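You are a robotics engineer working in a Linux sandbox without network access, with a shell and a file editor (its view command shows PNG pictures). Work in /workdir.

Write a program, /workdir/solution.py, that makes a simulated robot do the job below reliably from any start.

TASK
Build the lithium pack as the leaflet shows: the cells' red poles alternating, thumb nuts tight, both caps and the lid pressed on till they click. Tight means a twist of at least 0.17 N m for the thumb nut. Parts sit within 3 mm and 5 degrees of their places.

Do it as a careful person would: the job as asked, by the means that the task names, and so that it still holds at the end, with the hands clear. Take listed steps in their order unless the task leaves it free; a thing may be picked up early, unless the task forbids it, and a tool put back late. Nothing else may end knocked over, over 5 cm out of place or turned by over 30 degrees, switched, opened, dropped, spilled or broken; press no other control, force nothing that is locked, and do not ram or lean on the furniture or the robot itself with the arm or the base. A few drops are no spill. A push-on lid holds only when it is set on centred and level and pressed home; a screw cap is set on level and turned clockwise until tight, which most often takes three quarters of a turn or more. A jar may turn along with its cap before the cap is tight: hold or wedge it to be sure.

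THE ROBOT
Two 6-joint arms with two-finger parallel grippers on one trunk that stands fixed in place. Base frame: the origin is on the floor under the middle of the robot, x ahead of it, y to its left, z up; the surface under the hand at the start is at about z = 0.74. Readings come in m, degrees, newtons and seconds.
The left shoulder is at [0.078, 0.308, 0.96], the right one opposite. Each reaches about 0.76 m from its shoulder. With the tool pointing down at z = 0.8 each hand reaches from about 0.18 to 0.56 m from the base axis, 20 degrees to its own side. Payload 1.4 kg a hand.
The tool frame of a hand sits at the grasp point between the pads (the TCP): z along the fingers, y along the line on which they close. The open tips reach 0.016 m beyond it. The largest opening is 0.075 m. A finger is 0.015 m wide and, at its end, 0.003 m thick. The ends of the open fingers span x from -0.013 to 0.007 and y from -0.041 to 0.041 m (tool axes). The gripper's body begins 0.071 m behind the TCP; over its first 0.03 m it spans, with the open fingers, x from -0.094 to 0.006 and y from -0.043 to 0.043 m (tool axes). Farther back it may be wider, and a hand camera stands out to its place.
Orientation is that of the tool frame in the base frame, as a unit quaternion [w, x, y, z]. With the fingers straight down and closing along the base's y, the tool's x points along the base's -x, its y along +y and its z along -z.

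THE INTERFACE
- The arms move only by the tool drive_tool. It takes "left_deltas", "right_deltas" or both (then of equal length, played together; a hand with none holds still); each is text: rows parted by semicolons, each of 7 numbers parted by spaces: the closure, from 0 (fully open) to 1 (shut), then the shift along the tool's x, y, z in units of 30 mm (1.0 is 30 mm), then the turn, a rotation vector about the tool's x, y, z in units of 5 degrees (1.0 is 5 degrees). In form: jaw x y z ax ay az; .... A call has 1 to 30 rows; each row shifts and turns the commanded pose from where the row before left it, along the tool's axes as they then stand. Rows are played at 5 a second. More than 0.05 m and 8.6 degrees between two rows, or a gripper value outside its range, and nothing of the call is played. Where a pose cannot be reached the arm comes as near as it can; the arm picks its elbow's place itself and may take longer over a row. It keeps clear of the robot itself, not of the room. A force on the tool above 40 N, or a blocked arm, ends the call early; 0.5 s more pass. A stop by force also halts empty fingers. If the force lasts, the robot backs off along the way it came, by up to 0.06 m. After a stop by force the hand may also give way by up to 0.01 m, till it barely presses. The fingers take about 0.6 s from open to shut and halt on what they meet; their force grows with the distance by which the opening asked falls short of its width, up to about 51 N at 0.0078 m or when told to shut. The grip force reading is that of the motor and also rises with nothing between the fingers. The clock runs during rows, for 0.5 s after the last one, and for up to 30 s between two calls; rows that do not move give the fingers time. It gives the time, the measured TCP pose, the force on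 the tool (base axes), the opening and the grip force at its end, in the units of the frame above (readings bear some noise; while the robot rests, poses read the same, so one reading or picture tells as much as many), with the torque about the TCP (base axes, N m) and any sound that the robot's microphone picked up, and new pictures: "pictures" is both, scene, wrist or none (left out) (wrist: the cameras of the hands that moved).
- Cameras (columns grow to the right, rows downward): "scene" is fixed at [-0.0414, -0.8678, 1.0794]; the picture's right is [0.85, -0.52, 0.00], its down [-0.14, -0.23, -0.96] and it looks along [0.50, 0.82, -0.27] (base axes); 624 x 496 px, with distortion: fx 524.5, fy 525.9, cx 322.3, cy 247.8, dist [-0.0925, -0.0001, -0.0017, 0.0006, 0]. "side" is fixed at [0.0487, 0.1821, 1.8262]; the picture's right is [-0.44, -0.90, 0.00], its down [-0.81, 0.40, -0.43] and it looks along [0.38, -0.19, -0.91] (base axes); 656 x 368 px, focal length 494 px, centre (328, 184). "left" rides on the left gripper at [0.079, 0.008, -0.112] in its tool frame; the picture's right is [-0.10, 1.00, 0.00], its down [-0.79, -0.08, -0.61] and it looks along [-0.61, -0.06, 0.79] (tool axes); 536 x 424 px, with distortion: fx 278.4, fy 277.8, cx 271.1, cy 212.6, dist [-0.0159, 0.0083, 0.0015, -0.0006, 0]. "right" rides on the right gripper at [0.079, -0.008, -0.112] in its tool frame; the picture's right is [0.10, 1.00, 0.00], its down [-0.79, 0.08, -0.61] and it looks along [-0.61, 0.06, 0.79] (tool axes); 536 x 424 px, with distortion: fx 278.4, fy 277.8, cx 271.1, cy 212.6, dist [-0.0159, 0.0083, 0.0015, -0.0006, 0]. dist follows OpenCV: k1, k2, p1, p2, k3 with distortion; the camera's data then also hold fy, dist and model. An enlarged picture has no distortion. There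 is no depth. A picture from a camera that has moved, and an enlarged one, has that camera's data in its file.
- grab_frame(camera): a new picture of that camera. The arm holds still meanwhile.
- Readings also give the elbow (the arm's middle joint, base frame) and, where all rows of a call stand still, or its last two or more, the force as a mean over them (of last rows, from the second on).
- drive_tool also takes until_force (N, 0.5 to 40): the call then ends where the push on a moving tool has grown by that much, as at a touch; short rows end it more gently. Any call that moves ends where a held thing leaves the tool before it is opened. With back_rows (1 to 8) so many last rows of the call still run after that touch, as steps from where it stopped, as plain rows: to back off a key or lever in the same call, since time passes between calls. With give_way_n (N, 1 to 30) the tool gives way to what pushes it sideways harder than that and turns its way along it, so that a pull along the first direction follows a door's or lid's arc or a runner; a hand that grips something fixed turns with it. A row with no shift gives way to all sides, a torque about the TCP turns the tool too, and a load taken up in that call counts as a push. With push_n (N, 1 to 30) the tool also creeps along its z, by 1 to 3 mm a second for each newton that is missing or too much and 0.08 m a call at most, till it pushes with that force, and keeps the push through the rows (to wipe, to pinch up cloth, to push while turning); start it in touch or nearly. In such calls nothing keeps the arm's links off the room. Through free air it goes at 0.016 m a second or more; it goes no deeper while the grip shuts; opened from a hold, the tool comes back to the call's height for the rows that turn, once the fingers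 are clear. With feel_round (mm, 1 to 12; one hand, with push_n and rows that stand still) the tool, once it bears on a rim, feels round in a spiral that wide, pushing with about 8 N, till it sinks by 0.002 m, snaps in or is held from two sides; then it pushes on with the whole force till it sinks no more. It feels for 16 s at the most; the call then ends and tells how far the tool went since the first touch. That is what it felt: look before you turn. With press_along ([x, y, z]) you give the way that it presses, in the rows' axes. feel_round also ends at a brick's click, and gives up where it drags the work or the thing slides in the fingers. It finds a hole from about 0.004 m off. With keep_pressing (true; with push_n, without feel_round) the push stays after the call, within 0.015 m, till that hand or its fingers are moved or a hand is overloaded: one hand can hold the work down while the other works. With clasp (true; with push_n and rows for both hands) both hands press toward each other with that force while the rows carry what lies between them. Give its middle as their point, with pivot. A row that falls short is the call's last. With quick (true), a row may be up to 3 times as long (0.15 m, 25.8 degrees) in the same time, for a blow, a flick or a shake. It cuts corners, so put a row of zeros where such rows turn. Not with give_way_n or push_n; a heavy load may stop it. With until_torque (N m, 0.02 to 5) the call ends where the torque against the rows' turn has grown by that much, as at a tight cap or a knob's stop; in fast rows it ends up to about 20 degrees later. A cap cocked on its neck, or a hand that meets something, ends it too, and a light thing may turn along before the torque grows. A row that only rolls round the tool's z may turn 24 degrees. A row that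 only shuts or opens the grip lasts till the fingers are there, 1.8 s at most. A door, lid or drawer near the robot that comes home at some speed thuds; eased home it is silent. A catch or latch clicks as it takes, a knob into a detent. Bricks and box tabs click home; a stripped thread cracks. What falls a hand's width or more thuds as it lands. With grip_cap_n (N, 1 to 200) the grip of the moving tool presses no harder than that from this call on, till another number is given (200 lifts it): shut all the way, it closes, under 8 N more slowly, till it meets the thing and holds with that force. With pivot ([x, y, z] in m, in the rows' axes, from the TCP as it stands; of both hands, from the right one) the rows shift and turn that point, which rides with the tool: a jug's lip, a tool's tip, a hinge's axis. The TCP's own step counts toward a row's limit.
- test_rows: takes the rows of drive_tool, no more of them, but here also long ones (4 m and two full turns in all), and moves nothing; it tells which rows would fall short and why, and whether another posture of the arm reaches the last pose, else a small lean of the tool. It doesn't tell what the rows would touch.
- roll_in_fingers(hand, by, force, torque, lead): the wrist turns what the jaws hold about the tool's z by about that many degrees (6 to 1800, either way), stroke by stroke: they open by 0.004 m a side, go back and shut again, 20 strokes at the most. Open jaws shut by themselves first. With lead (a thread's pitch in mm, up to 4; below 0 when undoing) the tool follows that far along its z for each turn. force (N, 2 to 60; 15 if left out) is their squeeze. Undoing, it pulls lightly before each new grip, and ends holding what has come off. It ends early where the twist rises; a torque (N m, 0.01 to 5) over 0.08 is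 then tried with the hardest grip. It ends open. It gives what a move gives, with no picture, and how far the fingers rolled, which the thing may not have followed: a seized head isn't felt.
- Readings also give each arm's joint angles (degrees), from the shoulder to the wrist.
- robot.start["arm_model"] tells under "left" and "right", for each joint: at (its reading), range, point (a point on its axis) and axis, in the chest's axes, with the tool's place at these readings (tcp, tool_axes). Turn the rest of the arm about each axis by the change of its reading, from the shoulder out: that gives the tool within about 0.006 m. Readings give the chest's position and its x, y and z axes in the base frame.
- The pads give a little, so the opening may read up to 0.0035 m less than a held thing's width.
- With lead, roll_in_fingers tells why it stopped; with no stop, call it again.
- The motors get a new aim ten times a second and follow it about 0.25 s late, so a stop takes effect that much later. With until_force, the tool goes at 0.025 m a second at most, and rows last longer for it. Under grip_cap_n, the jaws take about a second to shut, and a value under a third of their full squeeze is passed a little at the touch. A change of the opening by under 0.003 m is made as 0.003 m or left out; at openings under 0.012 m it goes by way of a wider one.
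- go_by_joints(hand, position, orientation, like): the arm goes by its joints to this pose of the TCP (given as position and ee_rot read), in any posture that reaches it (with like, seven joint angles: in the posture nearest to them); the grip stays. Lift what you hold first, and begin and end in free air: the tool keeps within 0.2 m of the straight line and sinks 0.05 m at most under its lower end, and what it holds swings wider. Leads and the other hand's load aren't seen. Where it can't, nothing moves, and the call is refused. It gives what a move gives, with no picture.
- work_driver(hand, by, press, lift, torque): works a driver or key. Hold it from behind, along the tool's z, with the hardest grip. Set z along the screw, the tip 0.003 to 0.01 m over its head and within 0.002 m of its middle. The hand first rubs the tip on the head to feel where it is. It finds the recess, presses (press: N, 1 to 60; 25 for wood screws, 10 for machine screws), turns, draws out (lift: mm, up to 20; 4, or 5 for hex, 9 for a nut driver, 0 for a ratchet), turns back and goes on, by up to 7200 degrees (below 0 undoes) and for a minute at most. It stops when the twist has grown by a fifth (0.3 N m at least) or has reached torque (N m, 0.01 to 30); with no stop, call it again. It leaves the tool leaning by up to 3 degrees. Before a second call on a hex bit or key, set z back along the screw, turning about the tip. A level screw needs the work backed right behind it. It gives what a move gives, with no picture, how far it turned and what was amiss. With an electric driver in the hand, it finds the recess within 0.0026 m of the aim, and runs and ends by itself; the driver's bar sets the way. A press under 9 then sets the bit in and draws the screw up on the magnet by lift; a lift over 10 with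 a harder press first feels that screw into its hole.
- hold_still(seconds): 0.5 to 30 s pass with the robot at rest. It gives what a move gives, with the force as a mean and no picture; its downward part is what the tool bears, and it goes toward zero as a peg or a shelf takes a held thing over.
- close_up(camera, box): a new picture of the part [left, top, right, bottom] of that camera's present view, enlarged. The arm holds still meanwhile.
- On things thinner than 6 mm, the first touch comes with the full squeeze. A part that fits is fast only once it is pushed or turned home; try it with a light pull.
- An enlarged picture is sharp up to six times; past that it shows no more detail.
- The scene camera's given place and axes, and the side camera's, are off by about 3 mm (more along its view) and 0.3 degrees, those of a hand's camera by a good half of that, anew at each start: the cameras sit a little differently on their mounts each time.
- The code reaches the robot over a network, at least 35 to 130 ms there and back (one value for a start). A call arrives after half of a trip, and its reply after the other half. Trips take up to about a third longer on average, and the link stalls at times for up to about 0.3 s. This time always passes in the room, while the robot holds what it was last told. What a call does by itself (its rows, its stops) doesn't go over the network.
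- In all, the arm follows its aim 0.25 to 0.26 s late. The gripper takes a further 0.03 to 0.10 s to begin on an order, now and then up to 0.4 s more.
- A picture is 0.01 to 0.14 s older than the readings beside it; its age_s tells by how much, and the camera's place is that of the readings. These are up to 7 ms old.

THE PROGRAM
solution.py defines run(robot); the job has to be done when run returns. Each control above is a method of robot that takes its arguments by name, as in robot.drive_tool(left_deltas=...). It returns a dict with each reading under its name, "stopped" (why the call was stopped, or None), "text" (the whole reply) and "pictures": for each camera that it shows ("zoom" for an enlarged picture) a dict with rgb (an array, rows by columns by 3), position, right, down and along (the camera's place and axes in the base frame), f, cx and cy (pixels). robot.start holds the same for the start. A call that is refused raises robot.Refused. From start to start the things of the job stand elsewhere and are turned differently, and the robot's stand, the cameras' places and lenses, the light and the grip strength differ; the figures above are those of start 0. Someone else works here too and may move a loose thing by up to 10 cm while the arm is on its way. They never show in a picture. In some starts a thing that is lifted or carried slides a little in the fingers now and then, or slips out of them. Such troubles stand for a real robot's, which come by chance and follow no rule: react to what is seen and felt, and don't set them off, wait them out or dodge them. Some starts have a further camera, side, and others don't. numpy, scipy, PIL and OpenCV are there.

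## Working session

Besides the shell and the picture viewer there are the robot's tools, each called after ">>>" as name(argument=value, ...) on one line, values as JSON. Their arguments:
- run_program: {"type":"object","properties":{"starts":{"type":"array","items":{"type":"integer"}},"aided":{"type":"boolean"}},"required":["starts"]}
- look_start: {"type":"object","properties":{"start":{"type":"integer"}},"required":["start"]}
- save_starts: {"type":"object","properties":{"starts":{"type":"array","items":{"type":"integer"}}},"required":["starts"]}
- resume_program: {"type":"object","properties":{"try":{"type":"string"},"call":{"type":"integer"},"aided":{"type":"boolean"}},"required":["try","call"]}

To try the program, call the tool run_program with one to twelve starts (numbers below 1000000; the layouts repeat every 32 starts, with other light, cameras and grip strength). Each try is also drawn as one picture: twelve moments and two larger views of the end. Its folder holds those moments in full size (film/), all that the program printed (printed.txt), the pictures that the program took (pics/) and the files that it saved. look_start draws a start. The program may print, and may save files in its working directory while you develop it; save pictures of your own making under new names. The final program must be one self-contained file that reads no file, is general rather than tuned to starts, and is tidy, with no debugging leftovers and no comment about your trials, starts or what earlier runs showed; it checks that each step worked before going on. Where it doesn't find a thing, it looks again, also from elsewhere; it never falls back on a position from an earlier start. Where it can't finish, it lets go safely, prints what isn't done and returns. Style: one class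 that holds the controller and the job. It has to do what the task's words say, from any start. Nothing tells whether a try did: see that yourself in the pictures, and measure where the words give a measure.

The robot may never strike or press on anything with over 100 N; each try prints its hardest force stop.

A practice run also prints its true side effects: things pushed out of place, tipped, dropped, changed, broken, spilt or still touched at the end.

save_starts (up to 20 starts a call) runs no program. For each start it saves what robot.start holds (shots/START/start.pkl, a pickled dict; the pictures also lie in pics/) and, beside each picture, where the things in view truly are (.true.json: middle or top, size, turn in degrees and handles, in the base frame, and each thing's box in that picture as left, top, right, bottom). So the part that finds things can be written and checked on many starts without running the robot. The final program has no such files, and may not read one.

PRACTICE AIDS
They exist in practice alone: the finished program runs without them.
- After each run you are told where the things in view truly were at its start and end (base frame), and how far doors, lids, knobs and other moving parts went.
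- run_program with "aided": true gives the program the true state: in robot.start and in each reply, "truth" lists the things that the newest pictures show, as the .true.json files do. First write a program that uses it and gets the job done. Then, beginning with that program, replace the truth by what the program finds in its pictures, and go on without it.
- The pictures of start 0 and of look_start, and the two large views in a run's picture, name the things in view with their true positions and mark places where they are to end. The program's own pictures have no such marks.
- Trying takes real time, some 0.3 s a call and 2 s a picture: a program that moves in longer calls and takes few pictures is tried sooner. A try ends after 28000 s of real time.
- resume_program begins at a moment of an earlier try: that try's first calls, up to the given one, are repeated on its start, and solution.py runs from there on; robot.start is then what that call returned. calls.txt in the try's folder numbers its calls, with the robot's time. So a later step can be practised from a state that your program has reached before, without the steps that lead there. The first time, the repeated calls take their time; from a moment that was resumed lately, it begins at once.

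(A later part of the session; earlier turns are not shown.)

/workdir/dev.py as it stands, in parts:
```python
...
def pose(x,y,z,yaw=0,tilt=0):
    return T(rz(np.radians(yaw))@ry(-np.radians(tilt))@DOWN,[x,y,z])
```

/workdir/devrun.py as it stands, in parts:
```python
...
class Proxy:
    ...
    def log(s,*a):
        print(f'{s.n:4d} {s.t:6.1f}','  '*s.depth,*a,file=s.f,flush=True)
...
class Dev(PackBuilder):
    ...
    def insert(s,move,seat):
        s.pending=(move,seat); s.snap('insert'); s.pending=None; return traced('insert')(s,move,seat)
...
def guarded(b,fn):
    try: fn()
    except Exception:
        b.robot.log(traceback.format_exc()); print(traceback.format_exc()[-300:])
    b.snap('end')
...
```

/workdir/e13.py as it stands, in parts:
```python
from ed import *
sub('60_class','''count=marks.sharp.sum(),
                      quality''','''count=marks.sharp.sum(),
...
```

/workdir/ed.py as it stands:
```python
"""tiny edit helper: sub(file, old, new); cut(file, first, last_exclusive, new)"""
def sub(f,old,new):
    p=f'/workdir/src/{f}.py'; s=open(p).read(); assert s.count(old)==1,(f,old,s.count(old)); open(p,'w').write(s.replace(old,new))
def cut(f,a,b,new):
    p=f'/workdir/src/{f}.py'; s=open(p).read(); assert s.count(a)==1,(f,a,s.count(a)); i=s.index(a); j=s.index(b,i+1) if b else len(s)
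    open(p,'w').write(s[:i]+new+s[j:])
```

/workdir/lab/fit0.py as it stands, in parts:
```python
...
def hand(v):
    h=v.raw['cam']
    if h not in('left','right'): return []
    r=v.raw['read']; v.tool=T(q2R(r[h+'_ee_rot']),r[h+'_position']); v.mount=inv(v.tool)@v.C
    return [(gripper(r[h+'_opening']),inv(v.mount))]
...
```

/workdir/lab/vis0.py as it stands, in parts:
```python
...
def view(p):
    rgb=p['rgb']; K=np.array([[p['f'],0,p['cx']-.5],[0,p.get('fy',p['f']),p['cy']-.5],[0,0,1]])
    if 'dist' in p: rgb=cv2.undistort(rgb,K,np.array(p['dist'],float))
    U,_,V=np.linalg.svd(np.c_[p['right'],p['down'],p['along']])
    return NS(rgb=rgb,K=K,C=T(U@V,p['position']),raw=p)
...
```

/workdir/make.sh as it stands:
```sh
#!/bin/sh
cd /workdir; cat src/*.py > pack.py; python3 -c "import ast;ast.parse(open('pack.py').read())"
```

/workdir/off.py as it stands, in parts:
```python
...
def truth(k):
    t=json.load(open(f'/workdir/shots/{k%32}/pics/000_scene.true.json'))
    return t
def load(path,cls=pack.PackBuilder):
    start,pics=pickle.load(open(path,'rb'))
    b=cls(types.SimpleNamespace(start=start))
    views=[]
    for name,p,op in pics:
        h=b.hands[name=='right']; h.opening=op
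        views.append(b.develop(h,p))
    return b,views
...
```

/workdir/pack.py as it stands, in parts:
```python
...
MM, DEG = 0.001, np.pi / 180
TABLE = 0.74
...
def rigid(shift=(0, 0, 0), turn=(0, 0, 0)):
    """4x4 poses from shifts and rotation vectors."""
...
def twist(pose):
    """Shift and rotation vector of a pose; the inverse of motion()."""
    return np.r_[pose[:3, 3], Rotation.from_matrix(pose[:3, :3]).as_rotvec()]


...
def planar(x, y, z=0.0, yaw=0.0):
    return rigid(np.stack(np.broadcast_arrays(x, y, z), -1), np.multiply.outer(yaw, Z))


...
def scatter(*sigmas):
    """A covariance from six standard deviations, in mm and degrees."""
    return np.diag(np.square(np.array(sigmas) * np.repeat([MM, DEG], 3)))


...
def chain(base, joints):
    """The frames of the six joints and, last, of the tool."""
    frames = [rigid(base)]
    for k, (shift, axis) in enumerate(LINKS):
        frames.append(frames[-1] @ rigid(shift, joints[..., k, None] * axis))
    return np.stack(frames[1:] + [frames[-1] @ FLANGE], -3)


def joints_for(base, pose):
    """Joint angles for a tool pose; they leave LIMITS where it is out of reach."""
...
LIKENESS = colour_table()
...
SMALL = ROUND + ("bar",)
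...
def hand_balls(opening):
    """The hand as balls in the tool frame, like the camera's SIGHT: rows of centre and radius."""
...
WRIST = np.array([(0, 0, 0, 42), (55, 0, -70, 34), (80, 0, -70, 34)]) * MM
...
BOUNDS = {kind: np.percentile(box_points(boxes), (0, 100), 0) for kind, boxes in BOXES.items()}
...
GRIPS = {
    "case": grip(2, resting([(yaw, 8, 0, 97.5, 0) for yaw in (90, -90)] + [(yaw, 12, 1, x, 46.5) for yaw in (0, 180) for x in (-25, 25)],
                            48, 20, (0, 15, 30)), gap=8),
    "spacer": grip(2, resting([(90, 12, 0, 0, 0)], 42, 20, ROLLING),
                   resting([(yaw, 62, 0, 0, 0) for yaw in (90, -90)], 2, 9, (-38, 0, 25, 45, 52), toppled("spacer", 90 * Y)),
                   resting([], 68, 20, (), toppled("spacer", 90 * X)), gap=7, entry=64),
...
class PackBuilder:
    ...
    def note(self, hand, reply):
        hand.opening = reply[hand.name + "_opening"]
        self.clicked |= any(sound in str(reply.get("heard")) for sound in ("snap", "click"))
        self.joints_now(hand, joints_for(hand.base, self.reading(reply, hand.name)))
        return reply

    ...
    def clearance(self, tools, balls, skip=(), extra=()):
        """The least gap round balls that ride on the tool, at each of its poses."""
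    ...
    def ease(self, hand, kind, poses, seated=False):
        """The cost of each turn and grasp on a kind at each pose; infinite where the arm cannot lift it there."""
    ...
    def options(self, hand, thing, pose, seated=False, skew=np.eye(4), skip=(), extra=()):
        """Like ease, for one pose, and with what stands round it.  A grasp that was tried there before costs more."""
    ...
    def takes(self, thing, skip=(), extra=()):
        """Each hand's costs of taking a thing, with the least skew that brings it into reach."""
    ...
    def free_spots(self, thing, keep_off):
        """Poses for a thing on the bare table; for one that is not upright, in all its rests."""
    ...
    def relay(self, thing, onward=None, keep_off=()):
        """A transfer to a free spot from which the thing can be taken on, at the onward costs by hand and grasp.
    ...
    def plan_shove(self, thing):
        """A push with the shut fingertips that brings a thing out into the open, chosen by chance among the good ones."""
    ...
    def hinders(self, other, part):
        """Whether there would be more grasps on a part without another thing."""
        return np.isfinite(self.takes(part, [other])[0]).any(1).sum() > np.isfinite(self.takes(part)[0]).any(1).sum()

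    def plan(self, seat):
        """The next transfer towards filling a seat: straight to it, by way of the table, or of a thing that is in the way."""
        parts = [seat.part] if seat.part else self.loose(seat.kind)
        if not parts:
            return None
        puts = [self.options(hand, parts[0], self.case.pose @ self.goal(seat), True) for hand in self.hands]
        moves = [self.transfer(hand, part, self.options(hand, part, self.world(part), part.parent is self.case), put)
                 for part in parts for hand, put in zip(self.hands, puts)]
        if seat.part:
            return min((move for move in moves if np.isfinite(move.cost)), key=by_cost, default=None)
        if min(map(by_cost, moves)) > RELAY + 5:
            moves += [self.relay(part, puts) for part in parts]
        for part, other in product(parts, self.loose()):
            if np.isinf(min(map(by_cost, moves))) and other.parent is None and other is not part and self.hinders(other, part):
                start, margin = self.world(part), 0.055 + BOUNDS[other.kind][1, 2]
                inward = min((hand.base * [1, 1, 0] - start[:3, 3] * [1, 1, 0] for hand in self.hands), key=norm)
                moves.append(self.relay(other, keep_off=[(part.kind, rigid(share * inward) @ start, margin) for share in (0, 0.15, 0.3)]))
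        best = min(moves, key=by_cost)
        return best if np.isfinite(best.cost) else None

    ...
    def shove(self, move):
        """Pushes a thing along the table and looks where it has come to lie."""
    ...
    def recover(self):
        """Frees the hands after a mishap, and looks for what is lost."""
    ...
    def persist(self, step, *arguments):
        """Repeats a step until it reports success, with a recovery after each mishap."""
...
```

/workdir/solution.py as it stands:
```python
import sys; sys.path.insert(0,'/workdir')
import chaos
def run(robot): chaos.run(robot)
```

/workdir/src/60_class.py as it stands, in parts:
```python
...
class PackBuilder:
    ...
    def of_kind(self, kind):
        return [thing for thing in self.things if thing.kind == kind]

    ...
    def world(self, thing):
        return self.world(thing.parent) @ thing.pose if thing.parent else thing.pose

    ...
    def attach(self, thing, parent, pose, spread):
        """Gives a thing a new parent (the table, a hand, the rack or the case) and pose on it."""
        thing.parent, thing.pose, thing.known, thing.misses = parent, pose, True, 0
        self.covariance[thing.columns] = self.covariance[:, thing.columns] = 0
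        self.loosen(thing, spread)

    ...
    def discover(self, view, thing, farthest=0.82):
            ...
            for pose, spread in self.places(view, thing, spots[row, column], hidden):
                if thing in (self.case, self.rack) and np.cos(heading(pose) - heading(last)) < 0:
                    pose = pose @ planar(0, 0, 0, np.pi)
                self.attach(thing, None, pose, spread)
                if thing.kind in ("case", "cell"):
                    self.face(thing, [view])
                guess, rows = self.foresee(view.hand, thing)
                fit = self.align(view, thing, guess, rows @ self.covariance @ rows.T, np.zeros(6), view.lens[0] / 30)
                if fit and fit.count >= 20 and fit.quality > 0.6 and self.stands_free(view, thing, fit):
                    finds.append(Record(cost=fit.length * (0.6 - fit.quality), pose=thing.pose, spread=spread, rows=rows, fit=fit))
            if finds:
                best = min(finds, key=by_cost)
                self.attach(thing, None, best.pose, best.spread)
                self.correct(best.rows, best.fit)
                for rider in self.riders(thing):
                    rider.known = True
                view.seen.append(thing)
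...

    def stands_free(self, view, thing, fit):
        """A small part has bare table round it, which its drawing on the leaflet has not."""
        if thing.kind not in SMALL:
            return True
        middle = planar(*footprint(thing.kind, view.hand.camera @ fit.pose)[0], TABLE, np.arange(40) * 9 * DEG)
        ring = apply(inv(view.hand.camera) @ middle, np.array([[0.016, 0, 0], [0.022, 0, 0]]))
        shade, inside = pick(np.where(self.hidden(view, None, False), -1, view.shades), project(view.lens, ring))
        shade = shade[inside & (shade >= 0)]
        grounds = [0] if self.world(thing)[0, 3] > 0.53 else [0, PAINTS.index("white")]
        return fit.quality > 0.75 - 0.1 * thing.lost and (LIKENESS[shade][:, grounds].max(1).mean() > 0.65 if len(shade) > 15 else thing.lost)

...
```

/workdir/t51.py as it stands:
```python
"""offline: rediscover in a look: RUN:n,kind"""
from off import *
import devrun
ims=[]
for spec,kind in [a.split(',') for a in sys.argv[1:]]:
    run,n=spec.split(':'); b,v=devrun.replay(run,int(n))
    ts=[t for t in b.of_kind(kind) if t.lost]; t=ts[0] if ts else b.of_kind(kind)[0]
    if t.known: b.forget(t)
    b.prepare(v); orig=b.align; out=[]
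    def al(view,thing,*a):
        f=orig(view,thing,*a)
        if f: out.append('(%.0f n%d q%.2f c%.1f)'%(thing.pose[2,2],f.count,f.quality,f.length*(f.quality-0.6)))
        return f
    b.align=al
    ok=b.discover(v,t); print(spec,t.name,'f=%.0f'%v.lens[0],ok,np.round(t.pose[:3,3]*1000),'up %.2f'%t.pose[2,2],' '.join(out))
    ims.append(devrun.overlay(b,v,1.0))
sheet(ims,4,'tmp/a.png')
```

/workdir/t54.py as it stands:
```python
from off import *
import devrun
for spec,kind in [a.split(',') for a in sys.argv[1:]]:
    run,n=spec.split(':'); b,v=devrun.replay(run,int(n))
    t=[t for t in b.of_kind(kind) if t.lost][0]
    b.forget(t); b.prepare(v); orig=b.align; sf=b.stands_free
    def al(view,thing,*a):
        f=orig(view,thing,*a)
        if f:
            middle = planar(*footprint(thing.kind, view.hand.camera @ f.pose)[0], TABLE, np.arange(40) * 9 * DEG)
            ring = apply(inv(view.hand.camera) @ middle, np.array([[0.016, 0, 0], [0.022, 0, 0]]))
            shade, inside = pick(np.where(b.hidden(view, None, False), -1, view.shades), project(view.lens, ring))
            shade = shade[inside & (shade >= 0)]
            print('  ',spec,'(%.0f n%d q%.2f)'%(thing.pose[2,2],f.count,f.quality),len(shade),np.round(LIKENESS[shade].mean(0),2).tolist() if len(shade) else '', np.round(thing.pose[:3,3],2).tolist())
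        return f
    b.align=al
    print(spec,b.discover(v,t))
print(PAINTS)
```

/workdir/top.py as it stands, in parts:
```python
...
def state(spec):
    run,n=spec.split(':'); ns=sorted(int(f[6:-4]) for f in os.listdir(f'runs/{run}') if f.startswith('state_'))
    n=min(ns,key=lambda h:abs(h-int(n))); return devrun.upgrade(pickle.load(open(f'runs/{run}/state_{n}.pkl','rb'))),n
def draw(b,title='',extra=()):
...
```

```bash
cd /workdir && cat > e14.py <<'EOF'
from ed import *
sub('60_class','if fit and fit.count >= 20 and fit.quality > 0.6 and self.stands_free(view, thing, fit):','if fit and fit.count >= 20 and self.plausible(view, thing, fit):')
sub('60_class','''    def stands_free(self, view, thing, fit):
        """A small part has bare table round it, which its drawing on the leaflet has not."""
        if thing.kind not in SMALL:
            return True
''','''    def plausible(self, view, thing, fit):
        """Whether a fit counts as a find.  A small part has bare table round it, which its drawing on the leaflet has not."""
        if thing.kind not in SMALL:
            return fit.quality > 0.6
''')
sub('60_class','''        return fit.quality > 0.75 - 0.1 * thing.lost and (LIKENESS[shade][:, grounds].max(1).mean() > 0.65 if len(shade) > 15 else thing.lost)''',
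'''        bare = LIKENESS[shade][:, grounds].max(1).mean() > 0.65 - 0.15 * thing.lost if len(shade) > 15 else thing.lost
        return bare and fit.quality > 0.75 - 0.1 * thing.lost - 0.1 * (view.lens[0] > 500)''')
EOF
python3 e14.py; ./make.sh; sed -i 's/; sf=b.stands_free//' t54.py; python3 t51.py 032_start33:513,bar 032_start36:285,bar 032_start36:508,nut 032_start34:504,bar | cut -c1-90;  python3 t22.py
```

```text
032_start33:513 bar 12 f=726 True [ 223. -386.  740.] up 1.00 (1 n253 q0.60 c0.5) (0 n170 
032_start36:285 bar 10 f=821 True [229. -16. 740.] up 1.00 (1 n235 q0.59 c-1.1) (0 n159 q0
032_start36:508 nut 15 f=1154 True [402.  52. 740.] up 1.00 (1 n59 q0.81 c8.8) (0 n64 q0.2
032_start34:504 bar 11 f=1140 False [707.  12. 750.] up -0.00 (1 n185 q0.37 c-18.4) (0 n11
0: case (0.52,-0.09,-17) stay 752 -> (0.32,-0.05,-92) d=200 a=-75 r0 cost 12 blockers ['bar', 'nut'] t=17
    spa:l0 spa:l0 spa:l10 cel:l0>l10 cel:l-20 cel:r10 cel:l52>r10 bar:r0 bar:r0 bar:r10 nut:l0 nut:r0 nut:r0 nut:r0 nut:l0>r0 nut:FAIL[[0.7, -0.32, 0]] red:r0 bla:r0 lid:r0>r10 t=23
1: case (0.28,0.13,180) stay 14 t=9
    spa:l0 spa:l0 spa:l0 cel:l10 cel:l0 cel:l0 cel:l0 bar:r10 bar:l-20 bar:r10 nut:l0 nut:r0>l0 nut:r0>l0 nut:r0>l0 nut:r0 nut:r0 red:l0 bla:r0 lid:r0>l10 t=25
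2: case (0.46,0.05,-89) stay 435 -> (0.34,0.05,-89) d=120 a=0 l0 cost 3 blockers ['cell'] t=18
    spa:l10 spa:l10 spa:l10 cel:l0 cel:l10 cel:l0 cel:l0>l10 bar:r20 bar:r0 bar:r0 nut:l0 nut:l0 nut:r0 nut:r0 nut:r0 nut:l30>r0 red:r0 bla:r0 lid:r52>r20 t=22
3: case (0.52,0.02,-100) stay 729 -> (0.34,0.00,-100) d=181 a=-0 r15 cost 4 blockers ['bar'] t=15
    spa:l10 spa:l10 spa:l10 cel:l10 cel:l20 cel:l10 cel:l20>l20 bar:r10 bar:r0 bar:r10 nut:l0 nut:r20>l0 nut:r0 nut:r0 nut:r30>r0 nut:l52>r0 red:r0 bla:r0 lid:r30 t=25
4: case (0.34,0.12,70) stay 11 t=10
    spa:l10 spa:l10 spa:l10 cel:l10 cel:l0 cel:l10 cel:l-20>l10 bar:r0 bar:r-20 bar:r0>l0 nut:l0 nut:l0 nut:l0 nut:l0 nut:l0 nut:r0>l0 red:r0 bla:r0>l0 lid:r30 t=16
5: case (0.55,-0.07,81) stay 829 -> (0.37,-0.05,88) d=181 a=7 r15 cost 17 blockers ['cell', 'bar', 'nut'] t=19
    spa:l45>r0 spa:l45 spa:celll40>l40>l10 cel:r20 cel:l20 cel:r30>r0 cel:l10 bar:r0 bar:r0 bar:r0 nut:r0 nut:r0 nut:r0 nut:r0 nut:r0 nut:r30>r0 red:r0 bla:r0 lid:r52[ 0. 35.]>r10 t=27
6: case (0.39,0.16,178) stay 12 t=10
    spa:l10 spa:l20 spa:l20 cel:l0 cel:l0 cel:l0 cel:l20>l0 bar:l10 bar:r0>l0 bar:r45>l10 nut:l0 nut:l0 nut:l0 nut:r20>l0 nut:r0>l0 nut:r0>l0 red:r30>l0 bla:r30 lid:l30 t=23
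7: case (0.51,-0.04,-8) stay 854 -> (0.33,-0.04,-83) d=180 a=-75 r0 cost 10 blockers ['nut', 'nut', 'nut'] t=18
    spa:l10 spa:l10 spa:l20 cel:l10 cel:l-20 cel:l10 cel:l0>r20 bar:r0 bar:r0 bar:r20 nut:l0 nut:r0 nut:r0 nut:r0 nut:r0 nut:r0 red:r0 bla:r0 lid:r10 t=20
8: case (0.55,-0.01,-94) stay 776 -> (0.37,-0.03,-94) d=181 a=0 l15 cost 17 blockers ['cell', 'bar', 'nut', 'black cap'] t=18
    spa:l20 spa:l30 spa:celll30>l40>l10 cel:l10 cel:l20 cel:l30>l10 cel:l52[10. 20.]>r0 bar:r10 bar:r0 bar:r0 nut:l0 nut:r0 nut:r0 nut:r0 nut:r0 nut:r45>r0 red:r0 bla:r0 lid:r52[ 0. 35.]>r20 t=23
9: case (0.40,0.12,-81) stay 122 -> (0.29,0.02,-81) d=148 a=-0 l0 cost 4 blockers ['cell'] t=16
    spa:l0 spa:l10 spa:l10 cel:l30 cel:l0 cel:l0 cel:l20 bar:r10 bar:r0 bar:r30 nut:l0 nut:r0 nut:r0 nut:r0 nut:l20>l0 nut:FAIL[] red:r0 bla:r0 lid:r10 t=18
10: case (0.38,-0.03,-94) stay 119 -> (0.34,-0.03,-94) d=45 a=-0 l0 cost 9 blockers ['nut'] t=16
    spa:l0 spa:l0 spa:l10 cel:l10 cel:l20 cel:l10 cel:l0>r10 bar:r0 bar:r20 bar:r-20[ 0. 20.]>r0 nut:l0 nut:r0 nut:r0 nut:r0 nut:r0 nut:r0 red:r-20 bla:r0 lid:r10 t=20
11: case (0.40,-0.12,-116) stay 20 t=10
    spa:l20 spa:l20 spa:l30 cel:l30 cel:r30 cel:r10 cel:l-20>r0 bar:r0 bar:r0 bar:r0 nut:r0 nut:r0 nut:r0 nut:r0 nut:r0 nut:r0 red:r0 bla:r0 lid:r20 t=18
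12: case (0.46,0.06,131) stay 471 -> (0.34,0.08,108) d=121 a=-22 l0 cost 18 blockers ['cell'] t=16
    spa:l0 spa:l0 spa:l10 cel:l10 cel:l0 cel:l10 cel:l-38[ 0. 20.]>l0 bar:r10 bar:r20 bar:r20 nut:r0 nut:l0 nut:l0 nut:r0>l0 nut:r0>l0 nut:r0>l0 red:l0 bla:l-20 lid:r40>r30 t=25
13: case (0.53,-0.10,173) stay 690 -> (0.38,-0.06,158) d=157 a=-15 r0 cost 7 blockers ['nut', 'nut'] t=16
    spa:l30 spa:l20 spa:l20 cel:r10 cel:l0 cel:r20 cel:l10 bar:r0 bar:r0 bar:r0 nut:r0 nut:r0 nut:r0 nut:r0 nut:r0 nut:r0 red:r0 bla:r0 lid:r52>r10 t=18
14: case (0.47,0.03,115) stay 445 -> (0.34,0.02,115) d=136 a=0 l0 cost 7 blockers ['cell'] t=17
    spa:l0 spa:l0 spa:l0 cel:l-20 cel:l0 cel:l0 cel:l0 bar:r0 bar:r0 bar:r0 nut:r0 nut:r0 nut:r0 nut:r0 nut:r0 nut:r0 red:r0 bla:r0 lid:r40[  0. -20.]>r20 t=19
15: case (0.51,0.03,61) stay 703 -> (0.37,-0.08,91) d=171 a=30 r0 cost 22 blockers ['bar', 'nut', 'nut'] t=18
    spa:l30 spa:l20 spa:l30 cel:r30>r0 cel:l20 cel:l0>r30>r0 cel:l0>l20 bar:r0 bar:r0 bar:r30 nut:r0 nut:r0 nut:r0 nut:r0 nut:r0 nut:r40>r0 red:r0 bla:r0 lid:r52>r10 t=26
```

```bash
cd /workdir && python3 -c "
from off import *
print([(t['name'],np.round(t['centre'],2).tolist()) for t in truth(0)['things'] if 'nut' in t['name']])
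b,_=pickle.load(open('tmp/made0.pkl','rb')); print([np.round(t.pose[:2,3],2).tolist() for t in b.of_kind('nut')])
"; sed -n 1,12p runs/031_start11/log.txt | cut -c1-200; ls runs/031_start11; cat runs/031_start11/solution.py 2>/dev/null
```

```text
[('thumb nut', [0.48, 0.09, 0.75]), ('thumb nut', [0.47, -0.34, 0.75]), ('thumb nut', [0.29, -0.36, 0.75]), ('thumb nut', [0.38, 0.0, 0.75]), ('thumb nut', [0.29, -0.21, 0.75])]
[[0.48, 0.09], [0.37, 0.0], [0.29, -0.21], [0.3, -0.36], [0.47, -0.34], [0.7, -0.32]]
 264  348.2  recover
 264  348.2    empty right
 265  349.2      forget cell 5
 265  349.2    search 
 265  349.2      look_at 
 266  350.4        jaws 75.0 -> 74.6 0.1
 266  350.4        travel right 
 266  350.4          anchor right
 270  356.0        forget cell 5
 270  356.0        look right cpu 1.1 seen cell5 | missed [] 
 270  356.0  take [left cell 5 tilt 55 g66 cost 7.8 skew [0. 0. 0.] spot [0.315, 0.257]]
 270  356.0    travel right 
calls.txt
film
film.png
log.txt
looks
ov
pics
printed.txt
solution.py
state_282.pkl
state_301.pkl
import sys; sys.path.insert(0,'/workdir')
import devrun
from devrun import *
def run(robot):
    b=devrun.start(robot,'/workdir/runs/028_start11/state_263.pkl'); b.robot.n=264
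    h=b.hands[1]; b.note(h,robot.start); h.wanted=h.joints; h.adrift=True
    c=b.things[20]; c.pose=planar(0.186,-0.478,TABLE); b.attach(c,None,c.pose,scatter(3,3,0,0,0,0)); c.lost=False
    def go():
        b.recover(); m=b.plan(b.seats[6]); hand,cell=m.hand,m.thing
        b.take(m); b.pending=m; b.snap('gripped'); b.forget(cell); hand.held=None
        tools=m.tools@inv(m.tools[0])@hand.pose; ims=[]
        for k,t in enumerate(tools[1:]):
            r=b.follow(hand,b.reach(hand,t),0.01); b.robot.log(k,'open %.1f'%(hand.opening/MM),(hand.pose-tools[0])[:3,3]/MM,(t-tools[0])[:3,3]/MM,np.array(r[hand.name+'_force']))
            if k<8: ims.append(b.take_picture(hand).raw[:330,70:470])
            if hand.opening<0.03: break
        while len(ims)%4: ims.append(0*ims[0])
        cv2.imwrite('/workdir/tmp/a.png',np.vstack([np.hstack(ims[i:i+4]) for i in range(0,len(ims),4)])[:,:,::-1])
    devrun.guarded(b,go)
```

```bash
cd /workdir && python3 top.py 024_start0:0 && grep -h "take \[.*nut" runs/024_start0/log.txt | cut -c1-120; ls -la tmp/made0.pkl; cat t45.py
```

```text
 428  557.2    take [right nut 13 tilt 0 cost 0.0 skew [0. 0. 0.] spot None]
 495  683.3    take [right nut 14 tilt 0 cost 0.0 skew [0. 0. 0.] spot None]
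 571  819.7    take [right nut 15 tilt 0 cost 0.0 skew [0. 0. 0.] spot None]
 639  952.8    take [right nut 17 tilt 0 cost 0.4 skew [0. 0. 0.] spot None]
 711 1090.6    take [left nut 16 tilt 0 cost 5.6 skew [0. 0. 0.] spot [0.447, 0.028]]
 730 1114.3    take [right nut 16 tilt 0 cost 0.0 skew [0. 0. 0.] spot None]
 819 1273.2    take [right nut 18 tilt 40 cost 10.6 skew [0. 0. 0.] spot [0.568, -0.29]]
 822 1280.0    take [right nut 18 tilt 40 cost 10.0 skew [0. 0. 0.] spot [0.565, -0.303]]
 829 1285.9    take [right nut 18 tilt 20 cost 7.1 skew [0. 0. 0.] spot [0.563, -0.383]]
 847 1302.9    take [right nut 18 tilt 0 cost 0.5 skew [0. 0. 0.] spot None]
-rw-r--r-- 1 agent agent 9068393 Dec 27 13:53 tmp/made0.pkl
"""re-run the survey of a dev run offline; count sightings"""
from off import *
import devrun
from devrun import replay, overlay
from multiprocessing import Pool
def survey(run):
    ns=sorted(int(f[:4]) for f in os.listdir(f'runs/{run}/looks'))[:12]
    b,_=replay(run,ns[0]); devrun.upgrade(b); views=[]
    for n in ns:
        b2,v=replay(run,n); v.hand=b.hands[v.hand.name=='right']; views.append(v)
    b.make_out(views); return b,views
def one(run):
    b,views=survey(run)
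    for v in views: v.seen=[]; b.study(v)
    return run+' '+' '.join(f"{t.name.replace(' ','')}:{sum(t in v.seen for v in views)}" for t in b.things if sum(t in v.seen for v in views)<3)
if __name__=='__main__':
    with Pool(2) as pool:
        for r in pool.imap(one,sys.argv[1:]): print(r,flush=True)
```

View /workdir/tmp/a.png

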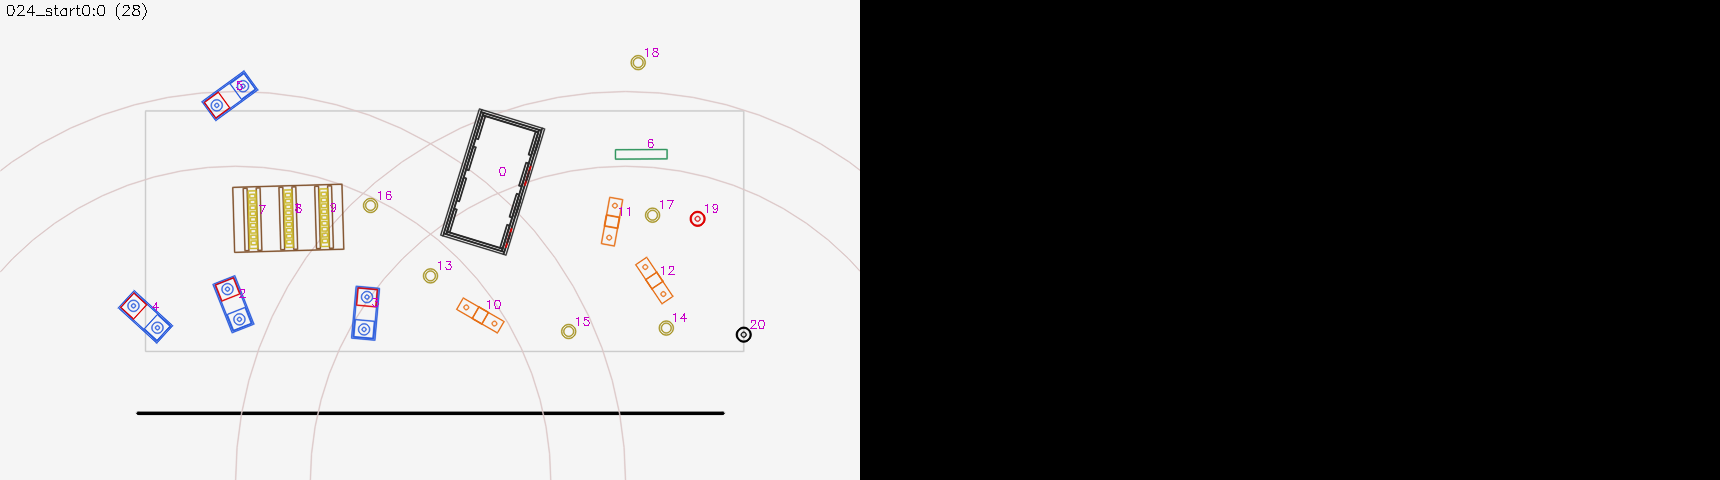

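```bash
cd /workdir && cat > t55.py <<'EOF'
from off import *
import top
b,n=top.state('024_start0:818'); print(n)
nut=b.things[18]; lid=b.things[6]; seat=[s for s in b.seats if not s.done][0]; print(seat.name, nut.pose[:3,3]*1000, lid.pose[:3,3]*1000)
h=b.hands[1]; g=GRIPS['nut']
c=b.ease(h,'nut',nut.pose); turn,gr=np.nonzero(np.isfinite(c)); tools=nut.pose@g.turns[turn]@g.poses[gr]
a=b.clearance(tools,hand_balls(0.032),[nut]); w=b.clearance(chain(h.base,joints_for(h.base,tools))[:,3],WRIST,[b.body])
old=hand_balls(0.032); 
for t,k,x,y,cc,T in zip(turn,gr,a,w,c[turn,gr],tools): print(t,k,'tilt %.0f hand %.0f wrist %.0f cost %.1f'%(np.degrees(np.arccos(-T[2,2])),x*1000,y*1000,cc))
print('hinders',b.hinders(lid,nut)); m=b.plan(seat); print(m and (m.thing.name,m.cost,m.spot))
print(len(b.free_spots(lid,[])))
EOF
python3 t55.py
```

```text
819
nut at (75, 25) [ 704.6 -319.9  739.7] [ 370. -362.  740.]
0 5 tilt 40 hand 18 wrist 193 cost 2.3
0 6 tilt 52 hand 16 wrist 172 cost 3.0
0 9 tilt 45 hand 18 wrist 189 cost 2.2
1 5 tilt 40 hand 18 wrist 192 cost 3.1
1 6 tilt 52 hand 16 wrist 174 cost 3.0
1 9 tilt 45 hand 18 wrist 188 cost 2.2
2 6 tilt 52 hand 16 wrist 177 cost 3.0
2 9 tilt 45 hand 18 wrist 185 cost 3.0
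3 6 tilt 52 hand 16 wrist 170 cost 6.2
21 6 tilt 52 hand 16 wrist 172 cost 4.3
22 6 tilt 52 hand 16 wrist 177 cost 3.0
22 9 tilt 45 hand 18 wrist 186 cost 2.7
23 5 tilt 40 hand 18 wrist 193 cost 2.7
23 6 tilt 52 hand 16 wrist 173 cost 3.0
23 9 tilt 45 hand 18 wrist 188 cost 2.2
hinders False
('nut 18', np.float64(11.562042173754616), array([[ 1. , -0.2,  0. ,  0.6],
       [ 0.2,  1. ,  0. , -0.4],
       [ 0. ,  0. ,  1. ,  0.7],
       [ 0. ,  0. ,  0. ,  1. ]]))
49
```

```bash
cd /workdir && grep -h "take \[.*lid" runs/024_start0/log.txt | cut -c1-120; cat > t55.py <<'EOF'
from off import *
import top
b,n=top.state('024_start0:710'); print(n)
b.things[16].known=False
nut=b.things[18]; lid=b.things[6]; seat=[s for s in b.seats if not s.done][0]; print(seat.name, nut.pose[:3,3]*1000, lid.pose[:3,3]*1000)
print('hinders',b.hinders(lid,nut)); m=b.plan(seat); print(m and (m.thing.name,m.cost,m.spot))
start, margin = b.world(nut), 0.055 + BOUNDS['lid'][1, 2]
inward = min((hand.base * [1, 1, 0] - start[:3, 3] * [1, 1, 0] for hand in b.hands), key=norm)
ko=[('nut', rigid(share * inward) @ start, margin) for share in (0, 0.15, 0.3)]
print(len(b.free_spots(lid,[])),len(b.free_spots(lid,ko)))
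cv2.imwrite('tmp/a.png',top.draw(b)[:,:,::-1])
EOF
python3 t55.py
```

```text
 800 1252.1    take [right lid 6 tilt 0 cost 10.3 skew [0. 0. 0.] spot [0.37, -0.362]]
 975 1501.5    take [right lid 6 tilt 10 cost 0.2 skew [0. 0. 0.] spot None]
711
nut at (25, 25) [ 704.1 -319.4  739.8] [ 563.2 -324.4  740.1]
hinders True
None
69 18
```

```bash
cd /workdir && cat >> t55.py <<'EOF'
for k in range(4):
    sp=b.free_spots(lid,ko); r=b.relay(lid,keep_off=ko); print(len(sp),np.round(sp[:,:2,3].mean(0),2).tolist(),r.cost)
print(np.round(sp[:,:2,3],2).tolist())
print([c.min() for c in b.takes(lid)[0]])
for h in b.hands: print(h.name,np.round(b.ease(h,'lid',sp).min((1,2)),1))
EOF
python3 t55.py
```

```text
711
nut at (25, 25) [ 704.1 -319.4  739.8] [ 563.2 -324.4  740.1]
hinders True
None
69 18
32 [0.36, 0.2] inf
33 [0.36, 0.21] inf
18 [0.37, 0.18] inf
27 [0.35, 0.19] inf
[[0.32, 0.26], [0.33, 0.24], [0.44, 0.05], [0.33, 0.31], [0.32, 0.16], [0.33, 0.13], [0.32, 0.2], [0.4, 0.38], [0.32, 0.15], [0.34, 0.13], [0.33, 0.15], [0.33, 0.28], [0.34, 0.18], [0.32, 0.19], [0.51, 0.03], [0.45, 0.05], [0.33, 0.18], [0.33, 0.32], [0.34, 0.12], [0.41, 0.06], [0.32, 0.31], [0.33, 0.29], [0.33, 0.19], [0.37, 0.06], [0.34, 0.12], [0.34, 0.31], [0.33, 0.2]]
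[np.float64(inf), np.float64(3.6746223949886803)]
left [0.  0.  0.1 0.  0.  0.  0.  0.  0.  0.  0.  0.  0.  0.  1.  0.1 0.  0.  0.  0.1 0.  0.  0.  0.  0.  0.  0. ]
right [3.  2.5 1.  4.  1.  0.4 1.5 inf 1.  0.5 1.  3.6 1.4 1.1 1.8 1.  1.1 4.  0.5 0.5 4.  3.5 1.5 0.4 0.5 4.  1.8]
```

View /workdir/tmp/a.png

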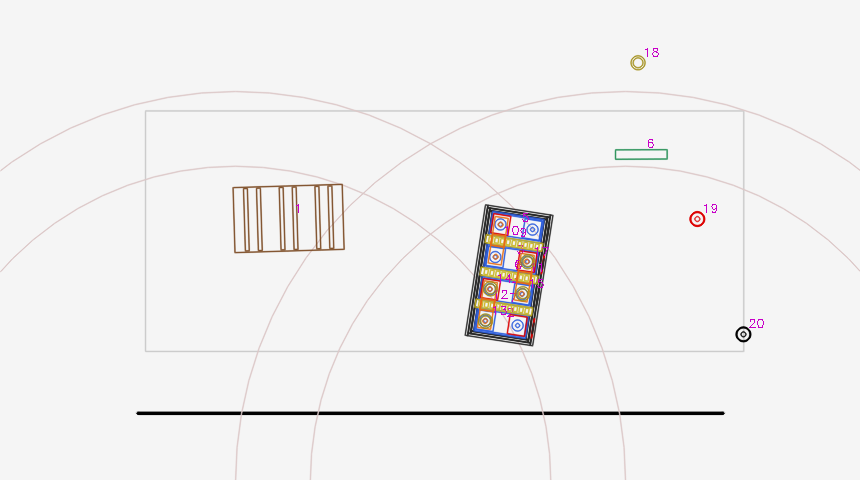

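```bash
cd /workdir && cat >> t55.py <<'EOF'
print('takes',np.round(b.takes(lid)[0][1],1))
h=b.hands[1]
print(np.round(b.ease(h,'lid',sp).min(1),1)[:10])
print(np.round([b.options(h,lid,s).min(0) for s in sp[:10]],1))
EOF
python3 t55.py | tail -24
```

```text
left [0.  0.  0.1 0.  0.  0.  0.  0.  0.  0.  0.  0.  0.  0.  1.  0.1 0.  0.  0.  0.1 0.  0.  0.  0.  0.  0.  0. ]
right [3.  2.5 1.  4.  1.  0.4 1.5 inf 1.  0.5 1.  3.6 1.4 1.1 1.8 1.  1.1 4.  0.5 0.5 4.  3.5 1.5 0.4 0.5 4.  1.8]
takes [[inf inf inf inf inf inf inf]
 [3.7 inf inf inf inf inf inf]]
[[inf inf inf inf inf 3.  4. ]
 [inf inf inf inf 2.5 3.  4. ]
 [inf inf 2.1 1.  1.8 3.  4. ]
 [inf inf inf inf inf 6.2 4. ]
 [inf inf 3.5 1.  1.8 3.  4. ]
 [inf inf 0.4 1.  1.8 3.  4. ]
 [inf inf inf 1.5 1.8 3.  4. ]
 [inf inf inf inf inf inf inf]
 [inf inf 1.  1.  1.8 3.  4. ]
 [inf inf 0.5 1.  1.8 3.  4. ]]
[[inf inf inf inf inf 3.  4. ]
 [inf inf inf inf 2.5 3.  4. ]
 [inf inf 2.1 1.  1.8 3.  4. ]
 [inf inf inf inf inf 6.2 4. ]
 [inf inf 3.5 1.  1.8 3.  4. ]
 [inf inf 0.4 1.  1.8 3.  4. ]
 [inf inf inf 1.5 1.8 3.  4. ]
 [inf inf inf inf inf inf inf]
 [inf inf 1.  1.  1.8 3.  4. ]
 [inf inf 0.5 1.  1.8 3.  4. ]]
```

```bash
cd /workdir && cat > e15.py <<'EOF'
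from ed import *
sub('75_plan','''                start, margin = self.world(part), 0.055 + BOUNDS[other.kind][1, 2]
                inward = min((hand.base * [1, 1, 0] - start[:3, 3] * [1, 1, 0] for hand in self.hands), key=norm)
                moves.append(self.relay(other, keep_off=[(part.kind, rigid(share * inward) @ start, margin) for share in (0, 0.15, 0.3)]))
''','''                moves.append(self.make_way(other, part))
''')
sub('75_plan','''    def plan(self, seat):''','''    def make_way(self, other, part):
        """A transfer that takes another thing well away from a part and from the arm's way to it."""
        start = self.world(part)
        inward = min(((hand.base - start[:3, 3]) * [1, 1, 0] for hand in self.hands), key=norm)
        for margin in np.multiply((1, 0.7, 0.45), 0.055 + BOUNDS[other.kind][1, 2]):
            move = self.relay(other, keep_off=[(part.kind, rigid(share * inward) @ start, margin) for share in (0, 0.15, 0.3)])
            if np.isfinite(move.cost):
                break
        return move

    def plan(self, seat):''')
EOF
python3 e15.py; ./make.sh; python3 t22.py 0 | tail -1
cat > solution.py <<'EOF'
import sys; sys.path.insert(0,'/workdir')
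import devrun
from devrun import *
def run(robot):
    b=devrun.start(robot,'/workdir/runs/028_start11/state_263.pkl'); b.robot.n=264
    h=b.hands[1]; b.note(h,robot.start); h.wanted=h.joints; h.adrift=True
    c=b.things[20]; c.pose=planar(0.186,-0.478,TABLE); b.attach(c,None,c.pose,scatter(3,3,0,0,0,0)); c.lost=False
    def go():
        b.recover()
        for t in [b.things[k] for k in (5,5,10,13,19)]:
            p=t.pose.copy(); m=b.plan_shove(t)
            if np.isfinite(m.cost):
                T=p@m.tools; b.shove(m); b.robot.log('SHOVED',t.name,(T[-1]-T[0])[:3,3]/MM,'->',(t.pose-p)[:3,3]/MM,twist(t.pose@inv(p))[3:]/DEG,t.known)
        b.persist(b.fill,b.seats[6])
    devrun.guarded(b,go)
EOF
```

```text
    spa:l0 spa:l0 spa:l10 cel:l0>l10 cel:l-20 cel:r10 cel:l52>r10 bar:r0 bar:r0 bar:r10 nut:l0 nut:r0 nut:r0 nut:r0 nut:l0>r0 nut:lidr0>r40>r0 red:r0 bla:r0 lid:r10 t=22
```

>>> resume_program(try="028_start11", call=264)

```text
start 11: the program ran to its end; ended at 850 s after 288 calls; force stops 0; side effects: none; picture: runs/033_start11/film.png
truly, at the start (base frame, m): cell case middle [0.404, -0.115, 0.774], turned -116.0 degrees; lithium cell middle [0.198, 0.176, 0.798], turned 159.0 degrees; lithium cell middle [0.295, 0.229, 0.798], turned -17.0 degrees; lithium cell middle [0.399, 0.351, 0.798], turned -59.0 degrees; lithium cell middle [0.258, 0.072, 0.798], turned 135.0 degrees; air spacer middle [0.442, 0.258, 0.779], turned -101.0 degrees; air spacer middle [0.432, 0.204, 0.779], turned -101.0 degrees; air spacer middle [0.422, 0.15, 0.779], turned -101.0 degrees; bus bar middle [0.31, -0.413, 0.747], turned -177.0 degrees; bus bar middle [0.355, -0.562, 0.747], turned 67.0 degrees; bus bar middle [0.24, -0.546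, 0.747], turned 105.0 degrees; thumb nut middle [0.348, 0.06, 0.752], turned -61.0 degrees; thumb nut middle [0.293, -0.617, 0.752], turned 25.0 degrees; thumb nut middle [0.398, -0.276, 0.752], turned 64.0 degrees; thumb nut middle [0.207, -0.192, 0.752], turned -143.0 degrees; thumb nut middle [0.228, -0.261, 0.752], turned -84.0 degrees
truly, at the end (base frame, m): cell case middle [0.404, -0.115, 0.774], turned -116.0 degrees; lithium cell middle [0.227, 0.23, 0.758], turned -42.0 degrees; lithium cell middle [0.393, -0.136, 0.803], turned -116.0 degrees; lithium cell middle [0.436, -0.048, 0.803], turned -116.0 degrees; lithium cell middle [0.415, -0.092, 0.803], turned 64.0 degrees; air spacer middle [0.381, -0.16, 0.776], turned -116.0 degrees; air spacer middle [0.403, -0.115, 0.776], turned -116.0 degrees; air spacer middle [0.425, -0.07, 0.776], turned -116.0 degrees; bus bar middle [0.332, -0.416, 0.747], turned -162.0 degrees; bus bar middle [0.355, -0.562, 0.747], turned 67.0 degrees; bus bar middle [0.24, -0.546, 0.747], turned 105.0 degrees; thumb nut middle [0.3, 0.051, 0.752], turned -124.0 degrees; thumb nut middle [0.293, -0.617, 0.752], turned 25.0 degrees; thumb nut middle [0.398, -0.276, 0.752], turned 64.0 degrees; thumb nut middle [0.207, -0.192, 0.752], turned -143.0 degrees; thumb nut middle [0.228, -0.261, 0.752], turned -84.0 degrees

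    try: fn()
         ~~^^
  File "solution.py", line 14, in go
    b.persist(b.fill,b.seats[6])
    ~~~~~~~~~^^^^^^^^^^^^^^^^^^^
  File "/workdir/pack.py", line 1843, in persist
    raise RuntimeError(trouble or "a part is missing or out of reach")
RuntimeError: a part is missing or out of reach
```

```bash
cd /workdir; grep -v -E "glide miss|travel|jaws" runs/033_start11/log.txt | cut -c1-210 | head -150
```

```text
 264  348.2  recover
 264  348.2    empty right
 265  349.2      forget cell 5
 265  349.2    search 
 265  349.2      look_at 
 265  349.2          anchor right
 270  355.9        forget cell 5
 270  355.9        look right cpu 1.1 seen cell5 | missed [] 
 270  355.9  shove [left cell 5 cost 0.2]
 275  371.3    look left cpu 0.2 seen nut14 nut13 cell5 rack1 | missed [] 
 276  373.1    forget cell 5
 279  378.9    search 
 279  378.9      look_at 
 283  381.5        forget cell 5
 283  381.5        look left cpu 1.0 seen nut13 rack1 cell5 | missed [] 
 283  381.5  SHOVED cell 5 [-66.7  42.9  -0. ] -> [-26.8  14.7  -0. ] [-0.   0.  22.9] True
 283  381.5  shove [left cell 5 cost 0.3]
 286  385.8    look left cpu 0.1 seen cell5 rack1 | missed [] 
 287  387.6    forget cell 5
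 290  392.2    search 
 290  392.2      look_at 
 294  395.0        forget cell 5
 294  395.0        look left cpu 0.9 seen rack1 cell5 | missed [] 
 294  395.0  SHOVED cell 5 [-12.8 -44.2   0. ] -> [  3.7 -21.3  -0. ] [0.  0.  4.1] True
 294  395.0  shove [right bar 10 cost -1.5]
 298  405.6    look right cpu 0.1 seen nut18 bar12 bar11 bar10 | missed [] 
 299  407.4    forget bar 10
 302  412.5    search 
 302  412.5      look_at 
 306  420.1        forget bar 10
 306  420.1        look right cpu 0.4 seen blackcap20 redcap19 nut16 nut15 bar11 bar10 | missed [] 
 306  420.1  SHOVED bar 10 [ 58.9 -19.2   0. ] -> [21.6 -2.8 -0.2] [-0.  -0.  15.3] True
 306  420.1  shove [left nut 13 cost -2.9]
 310  430.7    look left cpu 0.2 seen nut13 spacer7 cell3 cell2 rack1 case0 | missed [] 
 314  434.9    forget nut 13
 317  440.2    search 
 317  440.2      look_at 
 321  443.5        forget nut 13
 321  443.5        look left cpu 0.5 seen blackcap20 nut16 nut14 spacer8 spacer7 cell3 rack1 case0 nut13 | missed [] 
 321  443.5  SHOVED nut 13 [-58.4 -23.8   0. ] -> [-47.4 -10.    0.2] [-0.1 -0.2 -0. ] True
 321  443.5  shove [right red cap 19 cost -2.0]
 325  452.5    look right cpu 0.1 seen redcap19 nut15 | missed [] 
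 326  454.2    forget red cap 19
 329  460.4    search 
 329  460.4      look_at 
 333  465.8        forget red cap 19
 333  465.8        look right cpu 0.7 seen nut17 nut15 bar10 spacer9 lid6 cell4 cell3 cell2 case0 redcap19 | missed [] 
 333  465.8  SHOVED red cap 19 [91.4 -7.  -0. ] -> [46.4 10.7 -0.2] [ 0. -0. -0.] True
 333  465.8  SNAP cell at (75, 0)
 333  465.8  fill cell at (75, 0)
 333  465.8    SNAP case
 333  465.8    bring_case
 333  465.8    dislodge cell at (75, 0)
 333  465.8      forget cell 5
 333  465.8      search 
 333  465.8        look_at 
 338  481.2          forget cell 5
 338  481.2          look left cpu 1.0 seen cell3 cell2 case0 cell5 | missed [] 
 338  481.2      shove [left cell 5 cost 0.4]
 341  488.2        look left cpu 0.1 seen nut13 spacer7 cell5 case0 | missed [] 
 344  491.5        forget cell 5
 347  496.8        search 
 347  496.8          look_at 
 351  501.0            forget cell 5
 351  501.0            look left cpu 0.8 seen nut13 rack1 cell5 | missed [] 
 351  501.0  SNAP cell at (75, 0)
 351  501.0  fill cell at (75, 0)
 351  501.0    SNAP case
 351  501.0    bring_case
 351  501.0    dislodge cell at (75, 0)
 351  501.0      forget cell 5
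 351  501.0      search 
 351  501.0        look_at 
 355  508.7          forget cell 5
 355  508.7          look left cpu 1.0 seen nut13 rack1 cell5 | missed [] 
 355  508.7      shove [left cell 5 cost 0.6]
 358  515.1        look left cpu 0.1 seen cell5 rack1 | missed [] 
 360  517.6        forget cell 5
 363  522.0        search 
 363  522.0          look_at 
 367  524.6            forget cell 5
 367  524.6            look left cpu 0.9 seen nut13 rack1 cell5 | missed [] 
 367  524.6  SNAP cell at (75, 0)
 367  524.6  fill cell at (75, 0)
 367  524.6    SNAP case
 367  524.6    bring_case
 367  524.6    dislodge cell at (75, 0)
 367  524.6      forget cell 5
 367  524.6      search 
 367  524.6        look_at 
 371  532.3          forget cell 5
 371  532.3          look left cpu 0.9 seen nut13 rack1 cell5 | missed ['cell 5'] 
 371  532.3        look_at 
 375  542.9          look left cpu 0.1 seen  | missed ['cell 5'] 
 375  542.9        look_at 
 379  549.3          forget cell 5
 379  549.3          look left cpu 0.8 seen nut13 rack1 cell5 | missed [] 
 379  549.3      shove [left cell 5 cost 0.4]
 382  554.4        look left cpu 0.1 seen cell5 | missed [] 
 383  556.1        forget cell 5
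 386  561.2        search 
 386  561.2          look_at 
 390  564.6            forget cell 5
 390  564.6            look left cpu 0.9 seen rack1 cell5 | missed [] 
 390  564.6  SNAP cell at (75, 0)
 390  564.6  fill cell at (75, 0)
 390  564.6    SNAP case
 390  564.6    bring_case
 390  564.6    dislodge cell at (75, 0)
 390  564.6      forget cell 5
 390  564.6      search 
 390  564.6        look_at 
 394  574.1          forget cell 5
 394  574.1          look left cpu 1.0 seen nut13 rack1 cell5 | missed [] 
 394  574.1      shove [left cell 5 cost 0.8]
 398  584.5        look left cpu 0.1 seen nut13 cell5 cell4 cell3 cell2 case0 | missed [] 
 401  588.0        forget cell 5
 404  592.3        search 
 404  592.3          look_at 
 409  602.7            forget cell 5
 409  602.7            look left cpu 0.9 seen rack1 cell5 | missed [] 
 409  602.7  SNAP cell at (75, 0)
 409  602.7  fill cell at (75, 0)
 409  602.7    SNAP case
 409  602.7    bring_case
 409  602.7    dislodge cell at (75, 0)
 409  602.7      forget cell 5
 409  602.7      search 
 409  602.7        look_at 
 413  615.8          forget cell 5
 413  615.8          look left cpu 1.0 seen nut13 rack1 cell5 | missed [] 
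 413  615.8      shove [left cell 5 cost 0.9]
 417  626.7        look left cpu 0.1 seen cell5 | missed [] 
 419  629.2        forget cell 5
 422  634.5        search 
 422  634.5          look_at 
 426  637.7            forget cell 5
 426  637.7            look left cpu 0.9 seen rack1 cell5 | missed [] 
 426  637.7  SNAP cell at (75, 0)
 426  637.7  fill cell at (75, 0)
 426  637.7    SNAP case
 426  637.7    bring_case
 426  637.7    dislodge cell at (75, 0)
 426  637.7      forget cell 5
 426  637.7      search 
 426  637.7        look_at 
 431  653.0          forget cell 5
 431  653.0          look left cpu 0.9 seen nut13 rack1 cell5 | missed [] 
 431  653.0      shove [left cell 5 cost 0.4]
 434  658.0        look left cpu 0.1 seen cell5 case0 | missed [] 
```

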